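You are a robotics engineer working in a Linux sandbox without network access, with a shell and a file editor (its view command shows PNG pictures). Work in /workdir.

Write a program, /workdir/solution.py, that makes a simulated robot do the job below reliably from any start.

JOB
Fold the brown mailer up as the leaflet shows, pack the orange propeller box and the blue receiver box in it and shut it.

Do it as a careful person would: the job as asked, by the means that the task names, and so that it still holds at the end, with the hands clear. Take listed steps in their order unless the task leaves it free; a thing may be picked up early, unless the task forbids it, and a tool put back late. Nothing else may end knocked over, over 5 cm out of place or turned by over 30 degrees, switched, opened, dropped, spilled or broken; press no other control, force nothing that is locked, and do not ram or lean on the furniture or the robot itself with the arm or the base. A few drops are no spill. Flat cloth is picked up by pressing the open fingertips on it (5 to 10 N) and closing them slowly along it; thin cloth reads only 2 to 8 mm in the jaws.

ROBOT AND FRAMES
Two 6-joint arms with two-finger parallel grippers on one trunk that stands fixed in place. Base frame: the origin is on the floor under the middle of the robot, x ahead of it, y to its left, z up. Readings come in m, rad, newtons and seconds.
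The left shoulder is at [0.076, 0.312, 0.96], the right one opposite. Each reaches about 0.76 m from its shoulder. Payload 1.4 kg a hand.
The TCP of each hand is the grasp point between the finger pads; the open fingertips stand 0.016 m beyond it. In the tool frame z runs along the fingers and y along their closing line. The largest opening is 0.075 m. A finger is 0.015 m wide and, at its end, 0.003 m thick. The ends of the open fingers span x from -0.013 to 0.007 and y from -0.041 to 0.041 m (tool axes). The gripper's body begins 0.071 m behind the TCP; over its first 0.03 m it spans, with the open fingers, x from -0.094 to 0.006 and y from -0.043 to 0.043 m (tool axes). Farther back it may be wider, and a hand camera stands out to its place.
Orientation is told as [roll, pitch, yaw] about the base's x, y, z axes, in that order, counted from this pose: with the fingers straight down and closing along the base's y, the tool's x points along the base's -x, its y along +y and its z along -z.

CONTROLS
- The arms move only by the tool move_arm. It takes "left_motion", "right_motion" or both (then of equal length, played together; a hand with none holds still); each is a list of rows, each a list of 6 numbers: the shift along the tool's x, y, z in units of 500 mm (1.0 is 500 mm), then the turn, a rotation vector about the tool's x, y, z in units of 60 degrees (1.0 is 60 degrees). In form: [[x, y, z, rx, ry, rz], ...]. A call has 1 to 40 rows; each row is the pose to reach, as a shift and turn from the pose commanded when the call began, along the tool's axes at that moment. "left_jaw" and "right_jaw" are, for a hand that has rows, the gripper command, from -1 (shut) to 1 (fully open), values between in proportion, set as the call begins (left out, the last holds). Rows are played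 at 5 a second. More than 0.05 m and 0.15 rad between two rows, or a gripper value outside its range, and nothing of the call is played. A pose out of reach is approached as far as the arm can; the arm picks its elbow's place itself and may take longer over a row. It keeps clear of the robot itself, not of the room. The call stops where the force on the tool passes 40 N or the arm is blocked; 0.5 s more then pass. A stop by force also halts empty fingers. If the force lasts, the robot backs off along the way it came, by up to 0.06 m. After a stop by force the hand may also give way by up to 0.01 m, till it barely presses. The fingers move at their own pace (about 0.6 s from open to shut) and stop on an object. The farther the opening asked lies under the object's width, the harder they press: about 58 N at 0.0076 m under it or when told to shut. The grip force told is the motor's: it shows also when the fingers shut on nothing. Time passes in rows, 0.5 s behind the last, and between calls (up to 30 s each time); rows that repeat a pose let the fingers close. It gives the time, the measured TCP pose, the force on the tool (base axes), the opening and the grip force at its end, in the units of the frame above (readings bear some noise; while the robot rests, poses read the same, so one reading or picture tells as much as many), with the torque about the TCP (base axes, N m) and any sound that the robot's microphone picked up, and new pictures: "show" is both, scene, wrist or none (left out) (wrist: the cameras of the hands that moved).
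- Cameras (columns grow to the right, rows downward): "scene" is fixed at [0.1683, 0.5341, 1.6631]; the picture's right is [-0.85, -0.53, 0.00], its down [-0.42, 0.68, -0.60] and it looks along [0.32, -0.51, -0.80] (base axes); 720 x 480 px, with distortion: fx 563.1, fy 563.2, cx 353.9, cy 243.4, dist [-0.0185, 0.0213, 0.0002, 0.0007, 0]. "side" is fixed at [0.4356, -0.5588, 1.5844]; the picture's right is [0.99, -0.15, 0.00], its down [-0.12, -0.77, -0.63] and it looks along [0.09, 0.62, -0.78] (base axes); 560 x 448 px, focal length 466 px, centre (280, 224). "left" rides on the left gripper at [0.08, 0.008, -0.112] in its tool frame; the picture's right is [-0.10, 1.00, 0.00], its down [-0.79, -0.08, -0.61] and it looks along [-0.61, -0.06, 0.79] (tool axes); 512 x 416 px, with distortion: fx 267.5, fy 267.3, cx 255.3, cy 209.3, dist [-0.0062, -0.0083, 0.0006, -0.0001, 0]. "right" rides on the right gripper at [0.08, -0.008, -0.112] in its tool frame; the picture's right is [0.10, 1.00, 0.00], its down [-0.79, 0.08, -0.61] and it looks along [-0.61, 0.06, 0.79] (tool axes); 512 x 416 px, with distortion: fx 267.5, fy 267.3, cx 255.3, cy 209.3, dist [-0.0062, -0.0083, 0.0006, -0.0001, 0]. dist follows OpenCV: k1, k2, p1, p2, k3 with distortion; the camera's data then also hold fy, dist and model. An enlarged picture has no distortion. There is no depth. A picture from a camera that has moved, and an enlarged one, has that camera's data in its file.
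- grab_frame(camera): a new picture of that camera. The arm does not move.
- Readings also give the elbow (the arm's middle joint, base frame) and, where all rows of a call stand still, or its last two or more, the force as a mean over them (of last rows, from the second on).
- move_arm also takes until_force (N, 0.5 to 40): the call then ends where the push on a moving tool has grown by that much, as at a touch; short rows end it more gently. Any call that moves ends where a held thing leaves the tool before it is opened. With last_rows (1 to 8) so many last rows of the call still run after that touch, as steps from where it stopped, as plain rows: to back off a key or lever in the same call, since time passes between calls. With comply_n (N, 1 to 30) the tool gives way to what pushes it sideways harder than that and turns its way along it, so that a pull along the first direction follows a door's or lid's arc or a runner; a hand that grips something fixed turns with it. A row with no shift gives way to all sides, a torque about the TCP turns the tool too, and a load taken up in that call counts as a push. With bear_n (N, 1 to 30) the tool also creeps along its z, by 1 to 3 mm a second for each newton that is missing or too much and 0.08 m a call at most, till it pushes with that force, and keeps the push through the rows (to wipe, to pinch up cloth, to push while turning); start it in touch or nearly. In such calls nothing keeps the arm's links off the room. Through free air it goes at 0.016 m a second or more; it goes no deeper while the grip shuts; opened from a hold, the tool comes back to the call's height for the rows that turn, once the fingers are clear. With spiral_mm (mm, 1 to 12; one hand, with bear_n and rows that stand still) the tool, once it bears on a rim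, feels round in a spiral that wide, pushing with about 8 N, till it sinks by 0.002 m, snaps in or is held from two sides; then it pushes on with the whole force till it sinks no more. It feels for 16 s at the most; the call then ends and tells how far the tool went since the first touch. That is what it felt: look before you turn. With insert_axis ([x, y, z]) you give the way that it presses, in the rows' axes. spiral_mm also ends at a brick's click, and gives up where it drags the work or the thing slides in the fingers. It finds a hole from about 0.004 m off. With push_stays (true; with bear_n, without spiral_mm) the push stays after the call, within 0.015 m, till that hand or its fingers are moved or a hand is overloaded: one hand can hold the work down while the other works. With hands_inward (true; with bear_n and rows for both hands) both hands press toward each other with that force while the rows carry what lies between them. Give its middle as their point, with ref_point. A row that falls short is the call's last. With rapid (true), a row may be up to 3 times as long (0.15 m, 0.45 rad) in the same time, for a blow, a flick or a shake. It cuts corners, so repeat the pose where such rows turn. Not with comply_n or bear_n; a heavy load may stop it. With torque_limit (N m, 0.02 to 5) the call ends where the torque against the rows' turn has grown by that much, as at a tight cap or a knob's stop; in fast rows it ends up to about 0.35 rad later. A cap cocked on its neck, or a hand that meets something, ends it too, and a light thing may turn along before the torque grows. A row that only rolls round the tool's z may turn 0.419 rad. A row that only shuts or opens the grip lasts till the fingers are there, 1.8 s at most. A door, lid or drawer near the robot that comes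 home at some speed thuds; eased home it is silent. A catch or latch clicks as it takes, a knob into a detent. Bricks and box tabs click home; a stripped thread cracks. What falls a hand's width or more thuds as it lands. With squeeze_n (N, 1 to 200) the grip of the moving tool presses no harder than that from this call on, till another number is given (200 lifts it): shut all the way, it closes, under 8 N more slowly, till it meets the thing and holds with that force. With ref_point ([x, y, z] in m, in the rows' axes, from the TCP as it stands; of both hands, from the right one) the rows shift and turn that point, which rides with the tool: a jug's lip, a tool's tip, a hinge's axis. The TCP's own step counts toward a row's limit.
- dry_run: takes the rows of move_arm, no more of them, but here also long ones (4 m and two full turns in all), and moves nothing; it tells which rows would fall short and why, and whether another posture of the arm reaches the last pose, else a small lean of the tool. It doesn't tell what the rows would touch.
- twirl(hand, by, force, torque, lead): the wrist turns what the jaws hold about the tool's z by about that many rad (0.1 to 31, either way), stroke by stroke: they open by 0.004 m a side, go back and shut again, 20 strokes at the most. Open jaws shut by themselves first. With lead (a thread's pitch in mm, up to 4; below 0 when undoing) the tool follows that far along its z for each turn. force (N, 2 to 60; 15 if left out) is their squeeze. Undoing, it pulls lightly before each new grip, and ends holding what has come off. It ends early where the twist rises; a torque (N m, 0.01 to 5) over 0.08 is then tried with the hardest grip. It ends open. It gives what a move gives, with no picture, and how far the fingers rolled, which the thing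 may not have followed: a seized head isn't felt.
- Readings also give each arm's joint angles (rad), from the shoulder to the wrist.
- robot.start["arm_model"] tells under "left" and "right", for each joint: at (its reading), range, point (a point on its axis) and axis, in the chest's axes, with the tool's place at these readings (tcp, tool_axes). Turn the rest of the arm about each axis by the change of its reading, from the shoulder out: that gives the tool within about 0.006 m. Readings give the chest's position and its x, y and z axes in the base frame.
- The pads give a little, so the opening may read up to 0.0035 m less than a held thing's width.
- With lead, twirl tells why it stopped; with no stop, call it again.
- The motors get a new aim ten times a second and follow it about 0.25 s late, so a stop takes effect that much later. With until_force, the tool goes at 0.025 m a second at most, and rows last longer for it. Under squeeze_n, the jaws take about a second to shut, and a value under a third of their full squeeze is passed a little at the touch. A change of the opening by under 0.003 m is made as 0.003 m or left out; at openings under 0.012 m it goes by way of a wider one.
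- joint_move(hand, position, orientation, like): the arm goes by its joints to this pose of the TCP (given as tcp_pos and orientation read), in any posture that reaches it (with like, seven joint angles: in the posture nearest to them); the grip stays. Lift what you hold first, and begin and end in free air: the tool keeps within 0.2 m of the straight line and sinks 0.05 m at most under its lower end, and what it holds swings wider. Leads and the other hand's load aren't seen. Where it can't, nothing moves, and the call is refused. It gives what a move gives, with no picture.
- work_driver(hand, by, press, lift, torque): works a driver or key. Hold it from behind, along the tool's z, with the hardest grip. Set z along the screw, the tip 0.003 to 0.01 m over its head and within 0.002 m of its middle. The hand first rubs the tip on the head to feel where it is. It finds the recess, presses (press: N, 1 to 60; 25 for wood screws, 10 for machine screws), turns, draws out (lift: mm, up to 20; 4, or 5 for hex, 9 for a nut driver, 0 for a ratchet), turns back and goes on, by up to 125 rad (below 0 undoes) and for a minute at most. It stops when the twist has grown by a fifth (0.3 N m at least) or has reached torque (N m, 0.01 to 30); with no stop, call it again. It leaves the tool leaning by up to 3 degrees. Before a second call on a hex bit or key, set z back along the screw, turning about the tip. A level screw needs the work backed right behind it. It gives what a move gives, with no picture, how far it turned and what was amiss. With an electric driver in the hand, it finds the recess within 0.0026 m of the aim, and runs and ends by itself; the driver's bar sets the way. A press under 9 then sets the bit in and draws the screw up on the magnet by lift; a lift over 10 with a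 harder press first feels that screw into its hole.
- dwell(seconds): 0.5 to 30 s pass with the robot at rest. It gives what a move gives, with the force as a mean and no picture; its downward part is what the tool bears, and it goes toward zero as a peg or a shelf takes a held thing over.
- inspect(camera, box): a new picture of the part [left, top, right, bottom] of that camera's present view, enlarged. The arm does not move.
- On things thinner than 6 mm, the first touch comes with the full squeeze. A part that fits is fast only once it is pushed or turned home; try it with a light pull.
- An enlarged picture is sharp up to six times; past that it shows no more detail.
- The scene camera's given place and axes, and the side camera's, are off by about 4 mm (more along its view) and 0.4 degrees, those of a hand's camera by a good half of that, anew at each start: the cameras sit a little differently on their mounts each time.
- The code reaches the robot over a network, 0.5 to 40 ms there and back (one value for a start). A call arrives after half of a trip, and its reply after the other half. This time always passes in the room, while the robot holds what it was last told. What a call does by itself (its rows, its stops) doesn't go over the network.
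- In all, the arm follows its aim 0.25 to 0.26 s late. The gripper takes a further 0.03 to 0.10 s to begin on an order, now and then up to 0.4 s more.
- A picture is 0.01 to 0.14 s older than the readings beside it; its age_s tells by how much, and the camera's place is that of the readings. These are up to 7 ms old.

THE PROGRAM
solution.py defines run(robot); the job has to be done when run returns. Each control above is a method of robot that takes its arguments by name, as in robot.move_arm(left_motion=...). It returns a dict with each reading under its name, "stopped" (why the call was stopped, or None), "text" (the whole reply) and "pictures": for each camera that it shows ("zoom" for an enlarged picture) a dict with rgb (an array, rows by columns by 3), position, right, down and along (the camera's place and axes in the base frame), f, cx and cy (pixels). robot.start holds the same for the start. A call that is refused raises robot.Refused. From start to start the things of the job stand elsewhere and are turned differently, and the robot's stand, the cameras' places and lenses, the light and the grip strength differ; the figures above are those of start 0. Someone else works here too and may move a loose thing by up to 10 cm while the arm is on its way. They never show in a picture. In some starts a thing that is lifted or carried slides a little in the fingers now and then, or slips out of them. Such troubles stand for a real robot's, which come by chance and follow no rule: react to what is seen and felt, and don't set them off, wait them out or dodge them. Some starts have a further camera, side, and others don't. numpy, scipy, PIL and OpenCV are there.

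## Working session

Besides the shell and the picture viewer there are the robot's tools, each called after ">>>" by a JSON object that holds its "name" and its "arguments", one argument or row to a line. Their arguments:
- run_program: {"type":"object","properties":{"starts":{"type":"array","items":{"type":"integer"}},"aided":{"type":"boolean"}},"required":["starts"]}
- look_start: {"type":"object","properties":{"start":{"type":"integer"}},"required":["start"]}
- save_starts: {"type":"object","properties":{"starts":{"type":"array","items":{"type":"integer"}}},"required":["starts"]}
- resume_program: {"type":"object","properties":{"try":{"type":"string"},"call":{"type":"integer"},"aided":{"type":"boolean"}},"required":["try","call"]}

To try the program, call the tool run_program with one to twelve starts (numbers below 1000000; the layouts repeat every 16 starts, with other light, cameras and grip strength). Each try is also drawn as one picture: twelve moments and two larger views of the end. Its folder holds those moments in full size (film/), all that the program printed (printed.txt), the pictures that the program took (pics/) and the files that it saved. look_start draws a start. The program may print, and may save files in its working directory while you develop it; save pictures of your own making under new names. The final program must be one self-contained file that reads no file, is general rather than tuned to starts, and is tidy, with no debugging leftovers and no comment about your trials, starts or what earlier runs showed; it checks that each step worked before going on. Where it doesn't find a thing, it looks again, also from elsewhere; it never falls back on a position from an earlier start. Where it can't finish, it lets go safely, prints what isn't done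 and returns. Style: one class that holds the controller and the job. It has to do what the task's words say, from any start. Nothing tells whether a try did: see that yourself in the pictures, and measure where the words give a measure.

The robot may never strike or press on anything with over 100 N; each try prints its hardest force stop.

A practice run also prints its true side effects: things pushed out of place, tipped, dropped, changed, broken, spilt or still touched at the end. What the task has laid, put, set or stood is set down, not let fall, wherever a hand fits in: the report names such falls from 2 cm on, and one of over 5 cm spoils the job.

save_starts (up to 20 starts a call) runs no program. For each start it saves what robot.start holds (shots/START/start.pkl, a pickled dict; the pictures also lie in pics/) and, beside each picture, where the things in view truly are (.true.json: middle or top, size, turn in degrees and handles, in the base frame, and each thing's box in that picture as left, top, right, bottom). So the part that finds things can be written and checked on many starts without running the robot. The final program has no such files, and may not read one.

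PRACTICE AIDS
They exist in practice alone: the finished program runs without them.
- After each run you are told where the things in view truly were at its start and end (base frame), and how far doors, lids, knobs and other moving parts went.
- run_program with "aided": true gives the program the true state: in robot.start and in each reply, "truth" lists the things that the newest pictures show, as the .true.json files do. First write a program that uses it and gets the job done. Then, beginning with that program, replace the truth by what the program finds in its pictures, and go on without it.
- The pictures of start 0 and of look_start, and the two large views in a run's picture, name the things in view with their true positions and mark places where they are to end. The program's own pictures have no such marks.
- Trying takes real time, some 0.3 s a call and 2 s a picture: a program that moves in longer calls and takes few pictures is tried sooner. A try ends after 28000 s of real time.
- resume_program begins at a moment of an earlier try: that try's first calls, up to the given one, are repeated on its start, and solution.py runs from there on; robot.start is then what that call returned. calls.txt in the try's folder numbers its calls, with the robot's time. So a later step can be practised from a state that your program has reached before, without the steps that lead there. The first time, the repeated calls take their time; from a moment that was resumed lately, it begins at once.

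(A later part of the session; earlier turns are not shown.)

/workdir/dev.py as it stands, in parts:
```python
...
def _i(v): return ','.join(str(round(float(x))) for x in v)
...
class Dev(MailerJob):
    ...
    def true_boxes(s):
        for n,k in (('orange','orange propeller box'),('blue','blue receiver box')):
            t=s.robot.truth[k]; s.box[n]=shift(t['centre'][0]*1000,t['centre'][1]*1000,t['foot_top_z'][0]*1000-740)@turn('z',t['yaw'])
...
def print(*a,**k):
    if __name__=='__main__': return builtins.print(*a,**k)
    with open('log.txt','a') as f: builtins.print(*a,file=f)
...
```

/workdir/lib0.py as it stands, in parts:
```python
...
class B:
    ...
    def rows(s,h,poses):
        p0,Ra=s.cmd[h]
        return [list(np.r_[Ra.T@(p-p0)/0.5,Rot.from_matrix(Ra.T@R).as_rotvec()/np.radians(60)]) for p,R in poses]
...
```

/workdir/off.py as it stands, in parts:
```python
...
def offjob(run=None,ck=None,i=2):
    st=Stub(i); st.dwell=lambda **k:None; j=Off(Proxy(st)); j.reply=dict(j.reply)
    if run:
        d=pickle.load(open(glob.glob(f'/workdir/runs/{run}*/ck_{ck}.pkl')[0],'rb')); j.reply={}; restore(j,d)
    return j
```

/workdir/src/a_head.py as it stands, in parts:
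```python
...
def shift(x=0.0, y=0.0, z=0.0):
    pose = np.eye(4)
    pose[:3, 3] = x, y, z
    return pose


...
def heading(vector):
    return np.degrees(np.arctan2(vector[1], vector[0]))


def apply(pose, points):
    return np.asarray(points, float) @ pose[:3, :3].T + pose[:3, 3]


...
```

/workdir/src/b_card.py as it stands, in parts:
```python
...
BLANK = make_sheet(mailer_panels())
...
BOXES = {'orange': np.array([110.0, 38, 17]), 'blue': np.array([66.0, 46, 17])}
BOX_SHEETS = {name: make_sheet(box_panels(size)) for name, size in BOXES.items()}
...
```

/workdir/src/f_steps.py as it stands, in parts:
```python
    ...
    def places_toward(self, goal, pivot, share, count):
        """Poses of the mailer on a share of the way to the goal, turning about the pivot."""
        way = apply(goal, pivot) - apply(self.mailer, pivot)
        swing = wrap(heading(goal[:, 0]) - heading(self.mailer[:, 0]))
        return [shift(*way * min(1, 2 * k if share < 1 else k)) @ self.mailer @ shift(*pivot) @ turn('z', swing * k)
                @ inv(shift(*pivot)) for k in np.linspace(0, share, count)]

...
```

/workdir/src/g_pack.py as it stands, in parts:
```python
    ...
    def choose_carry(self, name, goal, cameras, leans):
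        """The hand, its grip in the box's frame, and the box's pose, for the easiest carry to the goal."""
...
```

```bash
cd /workdir && cat src/c_motion.py; cat off.py; cat dev.py
```

```text
class MailerJob:
    """Controller and job. A step that is cut short raises InterruptedError: its stage is then taken up again from what
    is seen. RuntimeError ends the job."""

    def __init__(self, robot):
        self.robot = robot
        self.reply = robot.start
        self.error = {hand: np.zeros(24) for hand in SIDE}
        self.command = {hand: self.read_pose(hand) for hand in SIDE}
        self.aim = {hand: self.tip(hand) for hand in SIDE}
        pictures = {camera: make_view(picture) for camera, picture in robot.start['pictures'].items()}
        self.seat = {hand: inv(self.read_pose(hand)) @ pictures[hand].given for hand in SIDE}
        self.fixed = {camera: view for camera, view in pictures.items() if camera not in SIDE}
        self.skew = {camera: np.zeros(6) for camera in pictures}
        self.mat = np.array([[130.0, -600], [830, 600]])
        self.mailer = self.seen_at = self.crosswise = self.bench = self.shutting = shift(400)
        self.fold, self.otherwise, self.doubt = dict(FLAT), dict(FLAT), {}
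        self.box = {}
        self.clicks = 0

    # ---------------------------------------------------------------- arm model

    @staticmethod
    def links(hand, joints):
        """Frames at the shoulder, elbow, forearm's end, wrist and fingertips."""
        side, q = SIDE[hand], np.degrees(joints)
        shoulder = shift(60, 300 * side, 960 - TABLE_HEIGHT) @ turn('z', -side * q[0]) @ shift(20) @ turn('y', q[1])
        elbow = shoulder @ shift(z=264) @ turn('y', q[2])
        forearm = elbow @ shift(-60, 0, 245) @ turn('y', q[3] - 180)
        wrist = forearm @ shift(z=-74) @ turn('x', side * (q[4] - 90))
        return shoulder, elbow, forearm, wrist, wrist @ turn('z', side * q[5]) @ turn('y', 180) @ shift(44, 0, 182.3)

    @staticmethod
    def solve(hand, pose):
        """Joint angles for a fingertip pose of the ideal arm, and the slack (rad) to its limits."""
        side = SIDE[hand]
        wrist = apply(pose, [-44, 0, -182.3]) - [60, 300 * side, 960 - TABLE_HEIGHT]
        swing = np.arctan2(wrist[1], wrist[0])
        m = turn('z', -np.degrees(swing)) @ pose @ turn('y', 180)
        pitch = np.arctan2(m[0, 2], m[2, 2])
        out, up = np.hypot(*wrist[:2]) - 20 + 74 * np.sin(pitch), wrist[2] + 74 * np.cos(pitch)
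        upper, fore = 264, np.hypot(245, 60)
        stretch = (out ** 2 + up ** 2 - upper ** 2 - fore ** 2) / (2 * upper * fore)
        bend = np.arccos(np.clip(stretch, -1, 1))
        q2 = np.arctan2(out, up) - np.arctan2(fore * np.sin(bend), upper + fore * np.cos(bend))
        q3 = bend + np.arctan2(60, 245)
        q = np.array([-side * swing, q2, q3, pitch + np.pi - q2 - q3, np.pi / 2 - side * np.arcsin(np.clip(m[1, 2], -1, 1)),
                      side * np.arctan2(m[1, 0], m[1, 1])])
        return q, min((q - JOINT_RANGE[:, 0]).min(), (JOINT_RANGE[:, 1] - q).min(), 2 * (0.97 - stretch))

    def weight_torques(self, hand, joints):
        shoulder, elbow, forearm, wrist, tips = self.links(hand, joints)
        pivots = np.array([frame[:3, 3] for frame in (shoulder, elbow, forearm, wrist, wrist)])
        axes = np.array([shoulder[:3, 1]] * 3 + [SIDE[hand] * wrist[:3, 0], SIDE[hand] * wrist[:3, 2]])
        centres = np.array([pivots[:2].mean(0), pivots[1:3].mean(0), pivots[3], pivots[3], apply(tips, [-40, 0, -96])])
        arms = (centres[None] - pivots[:, None]) * np.triu(np.tile([1.5, 1.0, 0.45, 0.4, 0.6], (5, 1)))[..., None]
        arms = arms.sum(1) * 9.8e-3
        return np.r_[0, arms[:, 0] * axes[:, 1] - arms[:, 1] * axes[:, 0]]

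    def mount(self, hand, error):
        foot = shift(60, 300 * SIDE[hand], 180)
        return foot @ twist(error[18:24]) @ inv(foot)

    def true_pose(self, hand, read):
        """Where the fingertips are when the motors give this pose. The error holds the joints' offsets and sag, and the
        misalignments of the hand and of the arm's foot."""
        error, joints = self.error[hand], self.solve(hand, read)[0]
        joints = joints + error[:6] + error[6:12] * self.weight_torques(hand, joints)
        return self.mount(hand, error) @ self.links(hand, joints)[-1] @ twist(error[12:18])

    def joints_for(self, hand, pose):
        """Motor angles that bring the fingertips to a true pose, and the slack to the limits."""
        error = self.error[hand]
        joints, slack = self.solve(hand, inv(self.mount(hand, error)) @ pose @ inv(twist(error[12:18])))
        joints = joints - error[:6] - error[6:12] * self.weight_torques(hand, joints)
        return joints, min(slack, (joints - JOINT_RANGE[:, 0]).min(), (JOINT_RANGE[:, 1] - joints).min())

    # ---------------------------------------------------------------- readings

    def read_pose(self, hand):
        pose = shift(*np.array(self.reply[hand + '_tcp_pos']) * 1000 - [0, 0, TABLE_HEIGHT])
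        pose[:3, :3] = Rotation.from_euler('xyz', self.reply[hand + '_orientation']).as_matrix()
        return pose @ turn('y', 180) @ shift(z=16)

    def tip(self, hand):
        return self.true_pose(hand, self.read_pose(hand))

    def local_tip(self, hand):
        return inv(self.mailer) @ self.tip(hand)

    def opening(self, hand):
        return self.reply[hand + '_grip_width'] * 1000

    def push(self, hand):
        return self.reply[hand + '_force'][2]

    # ---------------------------------------------------------------- motion

    def play(self, paths, jaws=None, **options):
        """Play a list of true poses for each hand, one a row."""
        count = max(len(path) for path in paths.values())
        paths = {hand: path + path[-1:] * (count - len(path)) for hand, path in paths.items()}
        motions, ends = {}, {}
        for hand, path in paths.items():
            solved = [self.joints_for(hand, pose) for pose in path[:40]]
            if min(slack for _, slack in solved) < -0.04:
                raise InterruptedError(f'the {hand} arm cannot reach')
            reads = [self.links(hand, joints)[-1] for joints, _ in solved]
            rows = [untwist(inv(self.command[hand] @ shift(z=-16)) @ read @ shift(z=-16)) for read in reads]
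            motions[hand + '_motion'] = (rows / np.repeat([500, np.pi / 3], 3)).tolist()
            if jaws and hand in jaws:
                motions[hand + '_jaw'] = float(np.clip(jaws[hand] / 37.5 - 1, -1, 1))
            ends[hand] = reads[-1], path[len(reads) - 1]
        self.reply = self.robot.move_arm(**motions, **options)
        self.clicks += 'click' in self.reply['text']
        stop, played = self.reply['stopped'], 40
        if stop:
            paths = {hand: paths.get(hand, [self.aim[hand]] * count) for hand in SIDE}
        for hand in paths:
            self.command[hand], self.aim[hand] = (self.read_pose(hand), self.tip(hand)) if stop else ends[hand]
        if stop:
            if 'left the tool' not in stop:
                raise InterruptedError('a hand has met something')
            played = min(count - 1, int(re.search(r'row (\d+)', stop).group(1)))
            paths = {hand: path[:played] + self.line(self.aim[hand], [path[played]], 20) + path[played + 1:]
                     for hand, path in paths.items()}
        if played < count:
            self.play({hand: path[played:] for hand, path in paths.items()}, jaws, **options)

    def resync(self, hand):
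        """In free air, put the robot's commanded pose back to one that is known here."""
        self.command[hand], self.aim[hand] = self.read_pose(hand), self.tip(hand)
        self.reply = self.robot.joint_move(hand=hand, position=self.reply[hand + '_tcp_pos'],
                                           orientation=self.reply[hand + '_orientation'], like=self.reply[hand + '_joint angles'])

    def line(self, start, poses, pace):
        """Rows along straight pieces through the poses, at most `pace` mm apart."""
        rows = []
        for end in poses:
            way, swing = end[:3, 3] - start[:3, 3], untwist(inv(start) @ end)[3:]
            count = int(max(np.linalg.norm(way) / pace, np.linalg.norm(swing) / min(0.12, pace / 100)) + 0.999) or 1
            rows += [shift(*way * k) @ start @ twist([0, 0, 0, *swing * k]) for k in np.arange(1, count + 1) / count]
            start = end
        return rows

    def glide(self, ways, pace=20, rest=1, jaws=None, **options):
        """Move each hand along straight pieces through its poses, then let it rest for some rows."""
        rows = {hand: self.line(self.aim[hand], poses, pace) for hand, poses in ways.items()}
        self.play({hand: path + path[-1:] * rest for hand, path in rows.items()}, jaws, **options)

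    def move(self, hand, *poses, jaw=None, **options):
        self.glide({hand: poses or [self.aim[hand]]}, jaws=None if jaw is None else {hand: jaw}, **options)

    def rise(self, hand, height, **options):
        self.move(hand, shift(z=height) @ self.aim[hand], **options)

    def balls(self, hand, pose, width):
        """Centres and radii of balls that cover the hand and the forearm."""
        _, elbow, forearm, *_ = self.links(hand, self.solve(hand, pose)[0])
        half = np.vstack([FINGER_BALLS + [0, width / 2, 0, 0], BODY_BALLS])
        both = np.vstack([half, half * [1, -1, 1, 1]])
        arm = [apply(forearm, [60, 0, -74]), forearm[:3, 3], *apply(elbow, [[-60, 0, z] for z in (180, 120, 60)])]
        return np.vstack([np.c_[apply(pose, both[:, :3]), both[:, 3]], np.c_[arm, [42, 52, 38, 38, 38]]])

    def upper_arm(self, hand, pose):
        shoulder, elbow, *_ = self.links(hand, self.solve(hand, pose)[0])
        return np.c_[np.linspace(shoulder[:3, 3], elbow[:3, 3], 6), np.full(6, 48)]

    def body_gap(self, hand, pose, balls):
        """How far a hand's balls keep from the robot's own shelf and from its upper arm."""
        shelf = np.maximum(balls[:, 0] - SHELF[0], balls[:, 2] - SHELF[1]) - balls[:, 3]
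        return min(shelf.min(), self.apart(balls[:-5], self.upper_arm(hand, pose)))

    def reachable(self, hand, poses):
        """The least slack along the poses; negative also where the hand would come near the robot itself."""
        return min(min(self.joints_for(hand, pose)[1], self.body_gap(hand, pose, self.balls(hand, pose, 20)) / 100 - 0.08)
                   for pose in poses)

    def obstacles(self, hands):
        """Balls that cover the raised card and those hands."""
        card = np.vstack([np.vstack([outline, (outline[::2] + outline.mean(0)) / 2]) for outline in self.outline()])
        card = card[card[:, 2] > 15]
        return np.vstack([np.c_[card, np.full(len(card), 4)], [[0, 0, -999, 0]],
                          *[self.balls(hand, self.aim[hand], self.opening(hand)) for hand in hands]])

    @staticmethod
    def apart(balls, others):
        return (cdist(balls[:, :3], others[:, :3]) - balls[:, 3:] - others[:, 3]).min()

    def gap(self, hand, pose, width, obstacles):
        balls = self.balls(hand, pose, width)
        leaflet = max(560, self.mat[1, 0] - 65) + 0.5 * balls[:, 2] - balls[:, 0] - balls[:, 3]
        return min(self.apart(balls, obstacles), self.body_gap(hand, pose, balls), (balls[:, 2] - balls[:, 3]).min() - 20,
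                   leaflet.min() + 10, self.clutter_gap(balls))

    def clutter_gap(self, balls):
        """How far the balls keep from the low things that lie beside the mat."""
        inward = np.minimum(balls[:, 1] - self.mat[0, 1], self.mat[1, 1] - balls[:, 1])
        return (np.maximum(inward + 60, balls[:, 2] - 45) - balls[:, 3]).min()

    def swing(self, hand, *stops):
        """Poses along straight pieces between the stops, turning the way that the joints allow."""
        for start, end in zip(stops, stops[1:]):
            first, last = self.joints_for(hand, start)[0], self.joints_for(hand, end)[0]
            for k in np.linspace(0, 1, 2 + int(np.abs(last - first).max() / 0.08))[1:-1]:
                pose = self.true_pose(hand, self.links(hand, first + k * (last - first))[-1])
                pose[:3, 3] = start[:3, 3] + k * (end[:3, 3] - start[:3, 3])
                yield pose
            yield end

    def route(self, hand, goal, width, obstacles):
        """The rows of the freest of several ways to the goal: up, over and down, slowing at the end."""
        def cost(rows):
            slack = min(self.joints_for(hand, pose)[1] for pose in rows)
            return len(rows) + 1e6 * max(0, -slack) + sum(max(0, 30 - self.gap(hand, pose, width, obstacles)) ** 2 / 20 for pose in rows)

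        def lifted(pose, height):
            return max((shift(z=k * max(0, height - pose[2, 3])) @ pose for k in (1, 0.6, 0.3, 0)),
                       key=lambda stop: min(0.02, self.joints_for(hand, stop)[1]))

        best = np.inf, None
        for via in ([], [hand_pose([320, self.mailer[1, 3] + 150 * SIDE[hand], 140], 150 * SIDE[hand], 15)], [self.parked(hand)]):
            for height in (70, 110, 150, 200):
                stops = [lifted(pose, height) for pose in (self.aim[hand], *via, goal)]
                rows = self.line(self.aim[hand], [stops[0], *self.swing(hand, *stops), goal], 35)
                best = min(best, (cost(rows), rows), key=lambda choice: choice[0])
            if best[0] < 150:
                break
        return best[1][:-1] + self.line(best[1][-2], [goal], 12)

    def travel(self, goals, jaws=None):
        """Bring the hands to their goals through free air. One that bears on the mailer's floor first rises out of it."""
        for hand in goals:
            if self.aim[hand][2, 3] < 10:
                self.rise(hand, 75 - self.aim[hand][2, 3], rest=0)
        obstacles = self.obstacles([hand for hand in SIDE if hand not in goals])
        routes = {hand: self.route(hand, goal, (jaws or {}).get(hand, self.opening(hand)), obstacles) for hand, goal in goals.items()}
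        self.play({hand: rows + rows[-1:] for hand, rows in routes.items()}, jaws, squeeze_n=200)
        if any(np.linalg.norm((self.tip(hand) - goal)[:3, 3]) > 22 for hand, goal in goals.items()):
            for hand in goals:
                self.resync(hand)
            raise InterruptedError('an arm has halted on its way')

    def parked(self, hand):
        return hand_pose([300, 330 * SIDE[hand], 170], 150 * SIDE[hand], 10)

    def at(self, point, camera, lean=0.0, tilt=0.0):
        """A hand pose given in the mailer frame."""
        return self.mailer @ hand_pose(point, camera, lean, tilt)

    def press(self, hand, force, depth=28):
        """Lower a hand until it bears on something with that force."""
        def bearing():
            return self.tip(hand)[2, 3] - self.aim[hand][2, 3] > 2.2 or self.push(hand) > 26

        lowest = self.aim[hand][2, 3] - depth
        while self.aim[hand][2, 3] > lowest and not (bearing() and self.push(hand) > force - 1.5):
            self.rise(hand, -np.clip((force - self.push(hand)) / 4, 1, 3), rest=0)
        if not bearing():
            raise InterruptedError('a hand has found nothing to bear on')

    def draw_back(self, hand):
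        """Draw a hand back along its fingers from whatever it touches, as far as the arm reaches."""
< truncated lines 264-270 >
...d)
import glob,pickle,sys
exec(''.join(open(f).read() for f in sorted(glob.glob('/workdir/src/*.py')) if not f.endswith('z_run.py'))+"\nCK=''\n"+open('/workdir/dev.py').read())
class Stub:
    Refused=Exception
    def __init__(s,i): s.start=pickle.load(open(f'/workdir/shots/{i}/start.pkl','rb'))
def drawj(j,clouds,ang,c=(0,0,100),half=240,px=400):
    T=pframes(ang); out=[]
    for V in (np.array([[1,0,0],[0,1,0]]),np.array([[1,0,0],[0,0,1]]),np.array([[0,1,0],[0,0,1]])):
        im=np.full((px,px,3),255,np.uint8); f=lambda P:(((P-c)@V.T)*[1,-1]*px/2/half+px/2).astype(np.int32)
        for P,col in zip(clouds,((0,0,255),(255,0,0),(0,160,0))):
            for u in f(apply(inv(j.mailer),P)): cv2.circle(im,tuple(map(int,u)),0,col,-1)
        for n in PANELS: cv2.polylines(im,[f(apply(T[n],PANELS[n][3]))],True,(0,90,150),1,cv2.LINE_AA)
        out.append(im)
    return np.hstack(out)
def report(j,tag,ang,**hands):
    P={h:cloud(j,h,T,w) for h,(T,w) in hands.items()}
    print(tag,*[f"{h[0]}: slack {j.joints_for(h,hands[h][0])[1]:.2f} shelf {shelfgap(P[h]):.0f} z {P[h][len(_F)*2:,2].min():.0f} {cardgap(j,P[h],ang)}" for h in P],*(['gap',round(cKDTree(P['left']).query(P['right'])[0].min())] if len(P)>1 else []))
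    return list(P.values())
class Off(Dev):
    """ideal robot, no physics"""
    def play(s,paths,jaws=None,**o):
        n=max(map(len,paths.values())); w={h:(jaws or {}).get(h,s.opening(h)) for h in SIDE}; lo=dict(gap=999,shelf=999,slack=9); s.robot.n+=1
        for i in sorted({*range(0,n,2),n-1}):
            T={h:paths[h][min(i,len(paths[h])-1)] if h in paths else s.aim[h] for h in SIDE}
            P={h:cloud(s,h,T[h],w[h]) for h in SIDE}
            lo['gap']=min(lo['gap'],cKDTree(P['left']).query(P['right'][::2],distance_upper_bound=40)[0].min())
            for h in paths: lo['shelf']=min(lo['shelf'],shelfgap(P[h])); lo['slack']=min(lo['slack'],s.joints_for(h,T[h])[1])
        if lo['gap']<14 or lo['shelf']<6 or lo['slack']<.04:
            import traceback; print('WARN',[f'{f.name}:{f.lineno}' for f in traceback.extract_stack()[-5:-1]],list(paths),{k:round(float(v),2) for k,v in lo.items()})
        for h in paths: s.aim[h]=paths[h][-1]; s.reply[h+'_grip_width']=w[h]/1000
        return True
    def tip(s,h): return s.aim[h] if hasattr(s,'aim') else MailerJob.tip(s,h)
    def press(s,*a,**k): return True
    def say(s,*a,**k): pass
    def cheat(s,*a,**k): pass
    def resync(s,h): pass
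    def check(s,n): pass
def offjob(run=None,ck=None,i=2):
    st=Stub(i); st.dwell=lambda **k:None; j=Off(Proxy(st)); j.reply=dict(j.reply)
    if run:
        d=pickle.load(open(glob.glob(f'/workdir/runs/{run}*/ck_{ck}.pkl')[0],'rb')); j.reply={}; restore(j,d)
    return j
# ---- development harness
import pickle, base64, zlib, time
from scipy.spatial import cKDTree
np.set_printoptions(precision=1,suppress=True,linewidth=200)
class Proxy:
    def __init__(s,r,n=0): s.dry=0; s._r=r; s.n=n; s.start=r.start; s.Refused=r.Refused; s.truth={}; s.note(r.start)
    def note(s,o):
        for t in o.get('truth',[]) if isinstance(o,dict) else []: s.truth[t['name']]=t
    def __getattr__(s,k):
        f=getattr(s._r,k)
        def g(**kw):
            if k=='move_arm' and getattr(s,'dry',0):
                t=s._r.dry_run(**{a:b for a,b in kw.items() if a.endswith('motion')})['text']; s.n+=1
                if 'short' in t and 'no row' not in t.lower(): print('DRY',s.n,'gap',round(s.dry),t[:150])
            s.n+=1; o=f(**kw); s.note(o)
            if k in('inspect','grab_frame'): s.pic=o['pictures']['zoom' if k=='inspect' else kw['camera']]
            if k=='move_arm':
                if o['stopped']: print('STOP',s.n,o['stopped'][:150])
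                elif not o['text'].startswith('time_s'): print('NOTE',s.n,o['text'].split('time_s')[0][:250])
                for w in ('click','thud','crack','sound'):
                    if w in o['text']: i=o['text'].find(w); print('SOUND',s.n,o['text'][max(0,i-30):i+50].replace('\n',' ')); break
            return o
        return g
def _i(v): return ','.join(str(round(float(x))) for x in v)
def tname(n):
    return 'brown mailer '+{'front':'front wall','back':'back wall','tuck':'tuck flap'}.get(n,n).replace('outer','outer wall').replace('inner','inner wall').replace(' top',' wall top').replace('wing','lid wing')
def _box(lo,hi,st):
    g=[np.linspace(a,b,max(2,int(np.ceil((b-a)/st))+1)) for a,b in zip(lo,hi)]
    P=np.stack(np.meshgrid(*g,indexing='ij'),-1).reshape(-1,3); return P[((P==lo)|(P==hi)).any(1)]
def _cyl(a,b,r,st):
    a,b=np.array(a,float),np.array(b,float); d=b-a; L=np.linalg.norm(d); d/=L
    u=np.cross(d,[.3,.5,.81]); u/=np.linalg.norm(u); v=np.cross(d,u); t=np.linspace(0,2*np.pi,int(2*np.pi*r/st)+1)[:-1]
    ring=np.outer(np.cos(t),u)+np.outer(np.sin(t),v)
    return np.vstack([a+d*s+ring*r for s in np.linspace(0,L,int(L/st)+2)]+[a+ring[::2]*r/2,b+ring[::2]*r/2,[a,b]])
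def _fing():
    P=[]
    for d in np.r_[0,3,7,np.arange(12,85,6)]:
        x0=np.interp(d,[0,16,40,58,68,72,90],[-8,-20,-40,-60,-90,-95,-95]); x1=np.interp(d,[0,30],[4.5,6]); t=np.interp(d,[0,30,75,90],[3,9.5,25,25])
        for x in np.linspace(x0,x1,int((x1-x0)/7)+2):
            tt=3+(t-3)*np.clip((x-x0)/(-20-x0+1e-9),.45,1) if x<-20 else t
            P+=[(x,0,-d),(x,tt,-d)]+([(x,tt/2,-d)] if tt>10 and x in(x0,x1) else [])
    return np.array(P)
_F=_fing()
_B={sg:np.vstack([_box([-94,-43,-101],[6,43,-87],10),_cyl([-48,0,-101],[-48,0,-206],30,11),_box([-104,-15,-128],[-80,15,-91],10),_box([-15,-6+8*sg,-135],[66,6+8*sg,-123],12),_box([66,-13+8*sg,-146],[97,13+8*sg,-115],10)]) for sg in(1,-1)}
def cloud(j,h,T,w,arm=True):
    P=apply(T,np.vstack([_F+[0,w/2,0],(_F+[0,w/2,0])*[1,-1,1],_B[SIDE[h]]]))
    if not arm: return P
    S,E,G,W,_=j.links(h,j.solve(h,T)[0]); y=S[:3,1]; A=lambda F,*p:apply(F,p)
    return np.vstack([P,_cyl(A(G,25,0,-74),A(G,90,0,-74),33,14),_cyl(A(G,35,0,-44),G[:3,3],30,16),_cyl(G[:3,3]-y*42,G[:3,3]+y*42,36,16),_cyl(G[:3,3],A(E,-60,0,0),36,20),_cyl(E[:3,3]-y*50,E[:3,3]+y*50,50,22)])
PANELS={n:(a,b,c,np.c_[o,np.zeros(len(o))]) for n,(a,b,c,o) in mailer_panels().items()}
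def pframes(ang):
    T={}
    for n,(par,c,a,_) in PANELS.items():
        H=turn('z',a)@shift(c); T[n]=shift(z=.75) if par is None else T[par]@H@turn('y',-ang.get(n,0))@inv(H)
    return T
def polydist(P,poly):
    a=poly[:,:2]; b=np.roll(a,-1,0); d=b-a; v=P[:,None,:2]-a
    t=np.clip((v*d).sum(-1)/(d*d).sum(-1),0,1); e=np.linalg.norm(v-t[...,None]*d,axis=-1).min(1)
    cr=((a[:,1]>P[:,None,1])!=(b[:,1]>P[:,None,1]))&(v[...,0]<v[...,1]*d[:,0]/(d[:,1]+1e-12))
    return np.hypot(np.where(cr.sum(1)%2,0,e),P[:,2])
def shelfgap(P):
    e=np.stack([P[:,0]-172,P[:,2]-155],1); return (np.linalg.norm(np.maximum(e,0),axis=1)+np.minimum(e.max(1),0)).min()
def cardgap(j,P,ang,lim=12):
    T=pframes(ang); g={n:polydist(apply(inv(j.mailer@T[n]),P),PANELS[n][3]).min() for n in PANELS}
    return {n:round(float(v)) for n,v in g.items() if v<lim}
class Dev(MailerJob):
    AIDED=True; CHECK=True
    def play(s,paths,jaws=None,**o):
        if s.CHECK:
            n=max(map(len,paths.values())); w={h:(jaws or {}).get(h,s.opening(h)) for h in SIDE}; lo=dict(gap=999,shelf=999,slack=9)
            for i in sorted({*range(0,n,3),n-1}):
                T={h:paths[h][min(i,len(paths[h])-1)] if h in paths else s.aim[h] for h in SIDE}
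                P={h:cloud(s,h,T[h],w[h]) for h in SIDE}
                lo['gap']=min(lo['gap'],cKDTree(P['left']).query(P['right'][::2],distance_upper_bound=60)[0].min())
                for h in paths: lo['shelf']=min(lo['shelf'],shelfgap(P[h])); lo['slack']=min(lo['slack'],s.joints_for(h,T[h])[1])
            s.robot.dry=lo['gap']<45 and lo['gap']
            if lo['gap']<12 or lo['shelf']<3 or lo['slack']<.02: print('WARN',s.robot.n+1,list(paths),{k:round(float(v),2) for k,v in lo.items()})
        r=MailerJob.play(s,paths,jaws,**o)
        for h in paths:
            e=s.tip(h)[:3,3]-s.aim[h][:3,3]
            if np.linalg.norm(e)>20 and len(paths[h])>1 and paths[h][-1] is paths[h][-2]: print('FAR',s.robot.n,h,e,np.round(s.reply[h+'_force']))
        return r
    def usecal(s,st):
        for h in SIDE:
            c=CAL[st,h]; tool=shift(z=-16)@twist(np.r_[np.array(c['tp'])*1000,c['tr']])@shift(z=16)
            s.error[h]=np.r_[c['off'],c['sag'],untwist(tool),np.array(c['bp'])*1000,c['br']]; s.aim[h]=s.true_pose(h,s.command[h])
    def zoom(s,p=(0,0,30),half=150,cam=None):
        cam=cam or getattr(s,'CAM','scene'); pics=s.__dict__.setdefault('_pics',{})
        if cam not in pics: pics[cam]={k:v for k,v in s.robot.grab_frame(camera=cam)['pictures'][cam].items() if k!='rgb'}
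        c=pics[cam]; d=(apply(s.mailer,p)+[0,0,740])/1000-c['position']; z=d@c['along']; u,v=c['f']*(d@c['right'])/z+c['cx'],c['f']*(d@c['down'])/z+c['cy']; r=c['f']*half/1000/z
        W,H=(720,480) if cam=='scene' else (560,448)
        return s.robot.inspect(camera=cam,box=[int(max(0,u-r)),int(max(0,v-r)),int(min(W,u+r)),int(min(H,v+r))])
    def true_state(s):
        t=s.robot.truth; m=t['brown mailer']
        return shift(m['centre'][0]*1000,m['centre'][1]*1000)@turn('z',m['yaw']),{n:t[tname(n)]['now'] if tname(n) in t else 0. for n in PANELS}
    def true_boxes(s):
        for n,k in (('orange','orange propeller box'),('blue','blue receiver box')):
            t=s.robot.truth[k]; s.box[n]=shift(t['centre'][0]*1000,t['centre'][1]*1000,t['foot_top_z'][0]*1000-740)@turn('z',t['yaw'])
    def boxes(s):
        keep=dict(s.box); s.true_boxes(); M=s.true_state()[0]
        print({n:(_i((inv(M)@b)[:3,3]),round(heading((inv(M)@b)[:,0]))) for n,b in s.box.items()}); s.box=keep
    def cheat(s,*a,**k):
        s.zoom(*a,**k); s.mailer,s.fold=s.true_state()
    def say(s,tag,hands='',parts=(),pic=None):
        if not getattr(s,'VERB',0): return
        if pic is not None: s.zoom(*pic)
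        out=[s.robot.n,tag]
        for h in SIDE:
            if h[0] in hands:
                p=s.local_tip(h)[:3,3]; out+=[h[0],_i(p),'e',_i(p-(inv(s.mailer)@s.aim[h])[:3,3]),'F',_i(s.mailer[:3,:3].T@s.reply[h+'_force']),'w',round(s.opening(h))]
        if parts and 'brown mailer' in s.robot.truth:
            M,f=s.true_state(); D=inv(s.mailer)@M; out+=['|',_i([f[n] for n in parts]),'|',_i([*D[:2,3],heading(D[:,0]),s.robot.truth['brown mailer']['tilt']])]
        for n,k in (('orange','orange propeller box'),('blue','blue receiver box')):
            if str(tag).endswith(n) and k in s.robot.truth: t=s.robot.truth[k]; out+=['box',_i(apply(inv(s.tip('left' if hands=='l' else 'right')),np.array(t['centre'])*1000-[0,0,740])),'tilt',t.get('tilt')]
        print(*out)
    def check(s,name):
        d={k:v for k,v in s.__dict__.items() if k not in('robot','reply','start','fixed')}; d['_fixed']={c:_strip(v) for c,v in s.fixed.items()}; d['_shape']={c:v.free.shape for c,v in s.fixed.items()}; d['_n']=s.robot.n; d['_reply']={k:v for k,v in s.reply.items() if k not in('pictures','truth','text')}; d['_truth']=s.robot.truth
        pickle.dump(d,open(f'ck_{name}.pkl','wb')); print('CK',name,s.robot.n,'t',s.reply['time_s'])
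def begin(robot,cls=None):
    if not CK: return (cls or Dev)(Proxy(robot))
    j=object.__new__(cls or Dev); j.robot=Proxy(robot); j.reply=robot.dwell(seconds=.5); restore(j,pickle.loads(zlib.decompress(base64.b64decode(CK[min(CK,key=lambda t:abs(t+.6-j.reply['time_s']))])))); j.robot.n+=1; return j
def restore(j,d):
    j.robot.n=d.pop('_n'); j.robot.truth=d.pop('_truth'); j.fixed=d.pop('_fixed'); last=d.pop('_reply')
    if 'left_tcp_pos' not in j.reply: j.reply=last
    for c,sh in d.pop('_shape').items(): j.fixed[c].light=j.fixed[c].free=np.ones(sh,np.float32)
    j.__dict__.update(d)
def _strip(v): return SimpleNamespace(**{k:x for k,x in v.__dict__.items() if k in('camera','given','pose','focal','centre','call','pic')})
def _see(s,*a):
    v=MailerJob.see(s,*a); v.call=s.robot.n; p=s.robot.pic; v.pic={**p,'rgb':cv2.imencode('.jpg',p['rgb'],[cv2.IMWRITE_JPEG_QUALITY,94,cv2.IMWRITE_JPEG_SAMPLING_FACTOR,cv2.IMWRITE_JPEG_SAMPLING_FACTOR_444])[1]}; return v
def _note(s,kind,*a):
    t=s.robot.truth
    if kind=='box':
        name,score,found=a; k={'orange':'orange propeller box','blue':'blue receiver box'}[name]; o=[]
        if k in t: o=[s.box[name][:2,3]-np.array(t[k]['centre'][:2])*1000,round(wrap(heading(s.box[name][:,0])-t[k]['yaw'],180))]
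        print(s.robot.n,'box',name,'%.2f %.2f'%(score,found),*o)
    if kind=='interrupted': print(s.robot.n,'INTERRUPTED',a[0],[f'{f.name}:{f.lineno}' for f in traceback.extract_tb(a[0].__traceback__)][1:6])
    if kind=='packed': print(s.robot.n,'packed',a[0],_i(np.array(a[1])*100))
    if kind=='sight': s.__dict__.setdefault('_q',[]).append(f'{a[0].camera[:2]}{a[1]*100:.0f}')
    if kind=='cal':
        print('sights',len(s._q),'worst',sorted(s._q,key=lambda q:q[2:])[:3]); s._q=[]
        pickle.dump(dict(sights=[(_strip(v),p,w) for v,p,w in a[0]],apexes=a[1],mailer=s.mailer,mat=s.mat,seat=s.seat,skew=s.skew,truth=t),open('cal_%d.pkl'%s.robot.n,'wb'))
    if kind=='look':
        views,stray,fit=a; found,pose,fold=fit.found,fit.pose,fit.fold; o=[]
        d={k:v for k,v in s.__dict__.items() if k not in('robot','fixed')}; d['reply']={k:v for k,v in s.reply.items() if k not in('pictures','truth','text')}
        pickle.dump(dict(state=d,views=[_strip(v) for v in views],stray=stray,truth=t),open('look_%d.pkl'%s.robot.n,'wb'))
        if 'brown mailer' in t:
            M,f=s.true_state(); D=inv(M)@pose; e={n:round(fold[n]-f[n]) for n in f if abs(fold[n]-f[n])>(8 if 'ear' in n else 5)}
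            o=[D[:2,3],round(heading(D[:,0])),e or '']
        if np.hypot(*fit.values[:2])>9 and stray<10 or abs(fit.values[2])>3.5 and stray<10: print(s.robot.n,'moved',_i(fit.values[:3]),[f.name for f in traceback.extract_stack()[-5:-2]])
        if not getattr(s,'QUIET',0) or found<.4 or stray==45 or o and (o[2] or np.abs(o[0]-s.__dict__.setdefault('_off',o[0])).max()>3): print(s.robot.n,'look',''.join(v.camera[1] for v in views),'%.2f'%found,*o)
Dev.see=_see; Dev.note=_note
STAGES=['prepare','clear_way','raise_front','raise_back','fold_ears','raise_sides','roll_sides','pack','fold_wings','fold_tuck','shut']
import builtins,traceback
def print(*a,**k):
    if __name__=='__main__': return builtins.print(*a,**k)
    with open('log.txt','a') as f: builtins.print(*a,file=f)
def stages(j,first=0,last=11):
    s=None
    try:
        for s in STAGES[first:last]:
            j.work_through(getattr(j,s)); j.check(s)
            if s in STAGES[7:10]: j.boxes()
        if last==11: j.park(*SIDE)
        builtins.print('OK')
    except RuntimeError as e: print('UNFINISHED',e); builtins.print('UNFINISHED',s,e)
    except Exception: print(traceback.format_exc()); builtins.print('CRASH',s,traceback.format_exc()[-300:])
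    print({n.replace('left ','L').replace('right ','R'):round(v) for n,v in j.true_state()[1].items() if abs(v)>2})
```

```bash
cd /workdir && ls runs | tail -60 | tr '\n' ' '; sed -n 255,270p src/c_motion.py; cat > t8.py <<'EOF'
exec(open('rp.py').read())
import sys
seen=set()
for f in sorted(glob.glob('runs/0[89]*/ck_prepare.pkl'))[::-1]:
    run=f.split('/')[1]; st=int(run.split('start')[1])
    if st in seen: continue
    seen.add(st)
    try: j=offjob(run,'prepare')
    except Exception as e: print(run,e); continue
    j.true_boxes()
    places = [*j.places_toward(j.crosswise, [0, 48, 0], 0.999, 12), j.bench]
    card = KDTree(np.vstack([apply(place, points) for place in places for points in (BLANK.points, [[0, 290, 0]])])[:, :2])
    def clearance(name, pose):
        return card.query(apply(pose, BOX_SHEETS[name].points[BOX_SHEETS[name].rows[0]])[:, :2])[0].min()
    print(st%16,run,'mat',j.mat.ravel(),'cw',j.crosswise[:2,3],round(heading(j.crosswise[:,0])),'bench',j.bench[:2,3],{n:(_i(j.box[n][:2,3]),round(clearance(n,j.box[n]))) for n in BOXES})
EOF
python t8.py 2>&1 | sort -n | cut -c1-220
```

```text
083_start4 084_start0 084_start5 084_start6 084_start7 084_start8 084_start9 085_start10 085_start11 085_start12 085_start13 085_start14 085_start15 085_start16 085_start17 085_start18 085_start19 085_start20 085_start22 086_start16 086_start18 086_start20 086_start21 086_start26 086_start28 086_start29 086_start30 087_start16 088_start16 088_start18 088_start23 088_start24 088_start25 088_start27 088_start29 088_start31 089_start36 089_start37 089_start38 089_start43 089_start46 089_start49 089_start51 089_start58 090_start35 090_start51 090_start52 090_start55 090_start56 090_start59 090_start60 090_start62 091_start64 091_start65 091_start67 091_start69 091_start72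 091_start73 091_start74 091_start77 
        lowest = self.aim[hand][2, 3] - depth
        while self.aim[hand][2, 3] > lowest and not (bearing() and self.push(hand) > force - 1.5):
            self.rise(hand, -np.clip((force - self.push(hand)) / 4, 1, 3), rest=0)
        if not bearing():
            raise InterruptedError('a hand has found nothing to bear on')

    def draw_back(self, hand):
        """Draw a hand back along its fingers from whatever it touches, as far as the arm reaches."""
        ends = [shift(z=up) @ self.tip(hand) @ shift(z=-back) for up, back in ((10, 80), (10, 50), (0, 30), (0, 0))]
        self.move(hand, shift(z=2) @ self.tip(hand), max(ends, key=lambda end: min(0.02, self.reachable(hand, [end]))))

    def let_go(self):
        for hand in SIDE:
            self.move(hand, self.tip(hand), jaw=min(75, self.opening(hand) + 10), rest=3, squeeze_n=200)
            self.draw_back(hand)
0 084_start0 mat [ 378. -284.  790.  392.] cw [415. -22.] 0 bench [433.  54.] {'orange': ('571,349', 53), 'blue': ('527,-270', 53)}
0 088_start16 mat [ 374. -276.  782.  396.] cw [415. -21.] 0 bench [429.  55.] {'orange': ('571,349', 53), 'blue': ('527,-270', 54)}
0 091_start64 mat [ 370. -288.  786.  388.] cw [415. -26.] 0 bench [425.  50.] {'orange': ('571,349', 59), 'blue': ('527,-270', 50)}
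1 085_start17 mat [ 222. -364.  646.  348.] cw [352.  38.] 180 bench [405.  -8.] {'orange': ('477,257', 27), 'blue': ('359,-350', 71)}
1 089_start49 mat [ 222. -364.  638.  340.] cw [352.  38.] 180 bench [405. -12.] {'orange': ('477,256', 27), 'blue': ('359,-350', 71)}
1 091_start65 mat [ 218. -368.  634.  344.] cw [350.  38.] 180 bench [405. -12.] {'orange': ('477,256', 28), 'blue': ('359,-350', 70)}
2 088_start18 mat [ 274. -428.  690.  256.] cw [404. -10.] 180 bench [405. -86.] {'orange': ('579,179', 52), 'blue': ('530,-328', 24)}
3 085_start19 mat [ 214. -312.  586.  372.] cw [350. -38.] 0 bench [405.  30.] {'orange': ('519,227', 7), 'blue': ('320,-282', 28)}
3 090_start35 mat [ 194. -304.  582.  392.] cw [350. -32.] 0 bench [405.  44.] {'orange': ('519,227', 2), 'blue': ('320,-282', 33)}
3 090_start51 mat [ 182. -300.  590.  392.] cw [350. -30.] 0 bench [405.  46.] {'orange': ('519,227', 2), 'blue': ('320,-282', 34)}
3 091_start67 mat [ 182. -332.  582.  392.] cw [350. -38.] 0 bench [405.  30.] {'orange': ('519,227', 8), 'blue': ('320,-282', 29)}
4 086_start20 mat [ 274. -380.  686.  288.] cw [404.  30.] 180 bench [405. -46.] {'orange': ('525,203', 9), 'blue': ('522,-341', 7)}
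4 089_start36 mat [ 274. -376.  682.  284.] cw [404.  30.] 180 bench [405. -46.] {'orange': ('525,203', 9), 'blue': ('522,-341', 2)}
4 090_start52 mat [ 274. -372.  686.  292.] cw [404.  36.] 180 bench [405. -40.] {'orange': ('525,203', 3), 'blue': ('522,-341', 3)}
5 084_start5 mat [ 222. -328.  638.  344.] cw [352. -38.] 0 bench [405.   8.] {'orange': ('423,302', 25), 'blue': ('594,-220', 64)}
5 086_start21 mat [ 222. -328.  634.  340.] cw [352. -38.] 0 bench [405.   6.] {'orange': ('423,302', 25), 'blue': ('594,-220', 62)}
5 089_start37 mat [ 226. -328.  638.  336.] cw [356. -38.] 0 bench [405.   4.] {'orange': ('423,302', 24), 'blue': ('594,-220', 60)}
5 091_start69 mat [ 222. -340.  638.  336.] cw [352. -38.] 0 bench [405.  -2.] {'orange': ('423,302', 25), 'blue': ('594,-220', 54)}
6 084_start6 mat [ 226. -324.  634.  340.] cw [356. -38.] 0 bench [405.   8.] {'orange': ('375,277', 1), 'blue': ('571,-301', 94)}
6 085_start22 mat [ 218. -324.  630.  344.] cw [350. -38.] 0 bench [405.  10.] {'orange': ('375,277', 1), 'blue': ('571,-300', 93)}
6 089_start38 mat [ 222. -324.  634.  336.] cw [352. -38.] 0 bench [405.   6.] {'orange': ('375,277', 0), 'blue': ('571,-300', 94)}
7 084_start7 mat [ 174. -368.  586.  340.] cw [350.  38.] 180 bench [405. -14.] {'orange': ('365,201', 1), 'blue': ('405,-324', 44)}
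7 088_start23 mat [ 178. -344.  586.  340.] cw [350.  38.] 180 bench [405.  -2.] {'orange': ('365,201', 3), 'blue': ('405,-324', 43)}
7 090_start55 mat [ 206. -332.  582.  348.] cw [350.  38.] 180 bench [405.   8.] {'orange': ('365,201', 3), 'blue': ('405,-324', 50)}
8 084_start8 mat [ 218. -464.  634.  244.] cw [350. -14.] 180 bench [405. -90.] {'orange': ('323,196', 33), 'blue': ('336,-420', 84)}
8 088_start24 mat [ 226. -428.  634.  244.] cw [356. -14.] 180 bench [405. -90.] {'orange': ('323,196', 33), 'blue': ('336,-420', 84)}
8 090_start56 mat [ 222. -436.  634.  232.] cw [352. -14.] 180 bench [405. -90.] {'orange': ('323,196', 33), 'blue': ('336,-420', 84)}
8 091_start72 mat [ 206. -436.  618.  244.] cw [350. -14.] 180 bench [405. -90.] {'orange': ('323,196', 33), 'blue': ('336,-420', 84)}
9 084_start9 mat [ 266. -428.  682.  248.] cw [396. -14.] 180 bench [405. -90.] {'orange': ('339,97', 1), 'blue': ('401,-369', 28)}
9 088_start25 mat [ 278.  -433.5  682.   228. ] cw [408. -14.] 180 bench [405. -90.] {'orange': ('339,97', 0), 'blue': ('401,-369', 25)}
9 091_start73 mat [ 262. -428.  690.  244.] cw [392. -14.] 180 bench [405. -90.] {'orange': ('339,97', 0), 'blue': ('401,-369', 29)}
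10 085_start10 mat [ 322. -280.  730.  376.] cw [415. -28.] 0 bench [405.  48.] {'orange': ('538,252', 0), 'blue': ('565,-236', 12)}
10 086_start26 mat [ 326. -280.  734.  384.] cw [415. -24.] 0 bench [405.  52.] {'orange': ('538,252', 1), 'blue': ('565,-236', 13)}
10 089_start58 mat [ 326. -292.  738.  372.] cw [415. -36.] 0 bench [405.  40.] {'orange': ('538,252', 0), 'blue': ('566,-235', 9)}
10 091_start74 mat [ 326. -276.  738.  396.] cw [415. -21.] 0 bench [405.  55.] {'orange': ('538,252', 0), 'blue': ('565,-236', 14)}
11 085_start11 mat [ 178. -448.  590.  296.] cw [350.   0.] 180 bench [405. -76.] {'orange': ('447,141', 1), 'blue': ('309,-406', 85)}
11 088_start27 mat [ 174. -432.  582.  284.] cw [350.   2.] 180 bench [405. -74.] {'orange': ('447,141', 0), 'blue': ('309,-406', 87)}
11 089_start43 mat [ 178. -420.  590.  292.] cw [350.  12.] 180 bench [405. -64.] {'orange': ('447,141', 0), 'blue': ('309,-406', 97)}
11 090_start59 mat [ 178. -436.  582.  292.] cw [350.   4.] 180 bench [405. -72.] {'orange': ('447,141', 1), 'blue': ('309,-406', 89)}
12 085_start12 mat [ 226. -276.  634.  396.] cw [356. -21.] 0 bench [405.  55.] {'orange': ('373,308', 3), 'blue': ('541,-143', 1)}
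12 086_start28 mat [ 226. -276.  634.  396.] cw [356. -21.] 0 bench [405.  55.] {'orange': ('374,308', 3), 'blue': ('541,-143', 1)}
12 090_start60 mat [ 222. -272.  634.  392.] cw [352. -21.] 0 bench [405.  55.] {'orange': ('374,308', 3), 'blue': ('541,-143', 3)}
13 085_start13 mat [ 226. -428.  638.  244.] cw [356. -14.] 180 bench [405. -90.] {'orange': ('356,140', 1), 'blue': ('310,-366', 19)}
13 088_start29 mat [ 218. -428.  630.  240.] cw [350. -14.] 180 bench [405. -90.] {'orange': ('356,140', 1), 'blue': ('310,-366', 16)}
13 091_start77 mat [ 222. -420.  634.  244.] cw [352. -12.] 180 bench [405. -88.] {'orange': ('356,140', 1), 'blue': ('310,-366', 16)}
14 085_start14 mat [ 326. -432.  738.  232.] cw [415. -14.] 180 bench [405. -90.] {'orange': ('652,103', 9), 'blue': ('472,-340', 1)}
14 086_start30 mat [ 322. -432.  738.  240.] cw [415. -14.] 180 bench [405. -90.] {'orange': ('652,103', 9), 'blue': ('472,-340', 1)}
14 089_start46 mat [ 318. -440.  726.  244.] cw [415. -14.] 180 bench [405. -90.] {'orange': ('652,103', 9), 'blue': ('472,-340', 0)}
14 090_start62 mat [ 322. -428.  734.  240.] cw [415. -14.] 180 bench [405. -90.] {'orange': ('652,103', 9), 'blue': ('472,-340', 1)}
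15 085_start15 mat [ 318. -324.  734.  344.] cw [415. -38.] 0 bench [405.  10.] {'orange': ('656,296', 41), 'blue': ('520,-239', 8)}
15 088_start31 mat [ 318. -340.  726.  332.] cw [415.  38.] 180 bench [405.  -4.] {'orange': ('656,296', 44), 'blue': ('520,-239', 0)}
```

```bash
cd /workdir && cat > t8.py <<'EOF'
exec(open('rp.py').read())
import sys
seen=set()
for f in sorted(glob.glob('runs/0[89]*/ck_prepare.pkl'))[::-1]:
    run=f.split('/')[1]; st=int(run.split('start')[1])
    if st in seen: continue
    seen.add(st)
    try: j=offjob(run,'prepare')
    except Exception as e: print(run,e); continue
    j.true_boxes(); self=j
    places = [*j.places_toward(j.crosswise, [0, 48, 0], 0.999, 12), j.bench]
    card = KDTree(np.vstack([apply(place, points) for place in places for points in (BLANK.points, [[0, 290, 0]])])[:, :2])
    def clearance(name, pose):
        return card.query(apply(pose, BOX_SHEETS[name].points[BOX_SHEETS[name].rows[0]])[:, :2])[0].min()
    def merit(spot):
        beside = min(130, np.linalg.norm(spot - self.box[other]))
        outlying = max(0, spot[0, 3] - 520) + max(0, abs(spot[1, 3] - self.mat[:, 1].mean()) - 295)
        return min(42, clearance(name, spot)) + beside / 2 - outlying / 6 - np.linalg.norm(spot - self.box[name]) / 40
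    spots = [shift(x, y) for x in np.arange(max(310, self.mat[0, 0] + 45), min(590, self.mat[1, 0] - 40), 15)
                 for y in np.arange(self.mat[0, 1], self.mat[1, 1], 12)]
    out=[]
    for name, other in zip(BOXES, reversed(BOXES)):
        if clearance(name,j.box[name])>24: continue
        a=max(spots,key=merit)
        b=max([s for s in spots if (s[1,3]-j.bench[1,3])*(j.box[name][1,3]-j.bench[1,3])>0],key=merit)
        ch=j.choose_carry(name,b,range(0, 360, 90 if name == 'blue' else 180), (15, 5, 28, 38))
        out+=[name,_i(j.box[name][:2,3]),'->',_i(b[:2,3]),round(clearance(name,b)),'edge',round(min(b[1,3]-j.mat[0,1],j.mat[1,1]-b[1,3])),ch and ch[0], '' if a is b else 'WAS '+_i(a[:2,3]),'|']
        j.box[name]=b
    print(st%16,st,*out,flush=True)
EOF
python t8.py 2>&1 | sort -n | cut -c1-220
```

```text
0 0
0 16
0 64
1 17
1 49
1 65
2 18 blue 530,-328 -> 514,-356 45 edge 72 right  |
3 19 orange 519,227 -> 520,300 50 edge 72 left  |
3 35 orange 519,227 -> 520,308 45 edge 84 left  |
3 51 orange 519,227 -> 520,312 46 edge 80 left  |
3 67 orange 519,227 -> 520,292 43 edge 100 left  |
4 20 orange 525,203 -> 514,220 45 edge 68 left  | blue 522,-341 -> 379,-344 44 edge 36 right  |
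4 36 orange 525,203 -> 514,224 49 edge 60 left  | blue 522,-341 -> 364,-340 48 edge 36 right  |
4 52 orange 525,203 -> 514,228 47 edge 64 left  | blue 522,-341 -> 364,-336 47 edge 36 right  |
5 21
5 37
5 5
5 69
6 22 orange 375,277 -> 370,312 42 edge 32 left  |
6 38 orange 375,277 -> 370,312 42 edge 24 left  |
6 6 orange 375,277 -> 385,312 42 edge 28 left  |
7 23 orange 365,201 -> 370,268 48 edge 72 left  |
7 55 orange 365,201 -> 370,280 50 edge 68 left  |
7 7 orange 365,201 -> 370,256 48 edge 84 left  |
8 24
8 56
8 72
8 8
9 25 orange 339,97 -> 338,179 47 edge 49 left  |
9 73 orange 339,97 -> 340,184 52 edge 60 left  |
9 9 orange 339,97 -> 341,184 52 edge 64 left  |
10 10 orange 538,252 -> 517,320 44 edge 56 left  | blue 565,-236 -> 367,-280 37 edge 0 right WAS 382,332 |
10 26 orange 538,252 -> 506,332 50 edge 52 left  | blue 565,-236 -> 371,-280 39 edge 0 right  |
10 58 orange 538,252 -> 506,320 50 edge 52 left  | blue 566,-235 -> 521,-292 41 edge 0 right  |
10 74 orange 538,252 -> 521,324 42 edge 72 left  | blue 565,-236 -> 581,-264 42 edge 12 right WAS 386,336 |
11 11 orange 447,141 -> 520,212 45 edge 84 left  |
11 27 orange 447,141 -> 505,216 43 edge 68 left  |
11 43 orange 447,141 -> 490,228 44 edge 64 left  |
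11 59 orange 447,141 -> 460,224 43 edge 68 left  |
12 12 orange 373,308 -> 370,336 49 edge 60 left  | blue 541,-143 -> 520,-228 43 edge 48 right  |
12 28 orange 374,308 -> 370,336 49 edge 60 left  | blue 541,-143 -> 520,-228 43 edge 48 right  |
12 60 orange 374,308 -> 370,340 53 edge 52 left  | blue 541,-143 -> 520,-224 42 edge 48 right  |
13 13 orange 356,140 -> 355,184 52 edge 60 left  | blue 310,-366 -> 310,-404 43 edge 24 right  |
13 29 orange 356,140 -> 355,184 52 edge 56 left  | blue 310,-366 -> 310,-404 43 edge 24 right  |
13 77 orange 356,140 -> 355,180 46 edge 64 left  | blue 310,-366 -> 310,-408 44 edge 12 right  |
14 14 orange 652,103 -> 521,192 42 edge 40 None  | blue 472,-340 -> 536,-408 42 edge 24 right  |
14 30 orange 652,103 -> 517,192 42 edge 48 None  | blue 472,-340 -> 547,-396 43 edge 36 right  |
14 46 orange 652,103 -> 513,196 46 edge 48 None  | blue 472,-340 -> 543,-392 40 edge 48 right  |
14 62 orange 652,103 -> 517,196 46 edge 44 None  | blue 472,-340 -> 547,-392 42 edge 36 right  |
15 15 blue 520,-239 -> 513,-264 43 edge 60 right  |
15 31 blue 520,-239 -> 528,-304 41 edge 36 right  |
```

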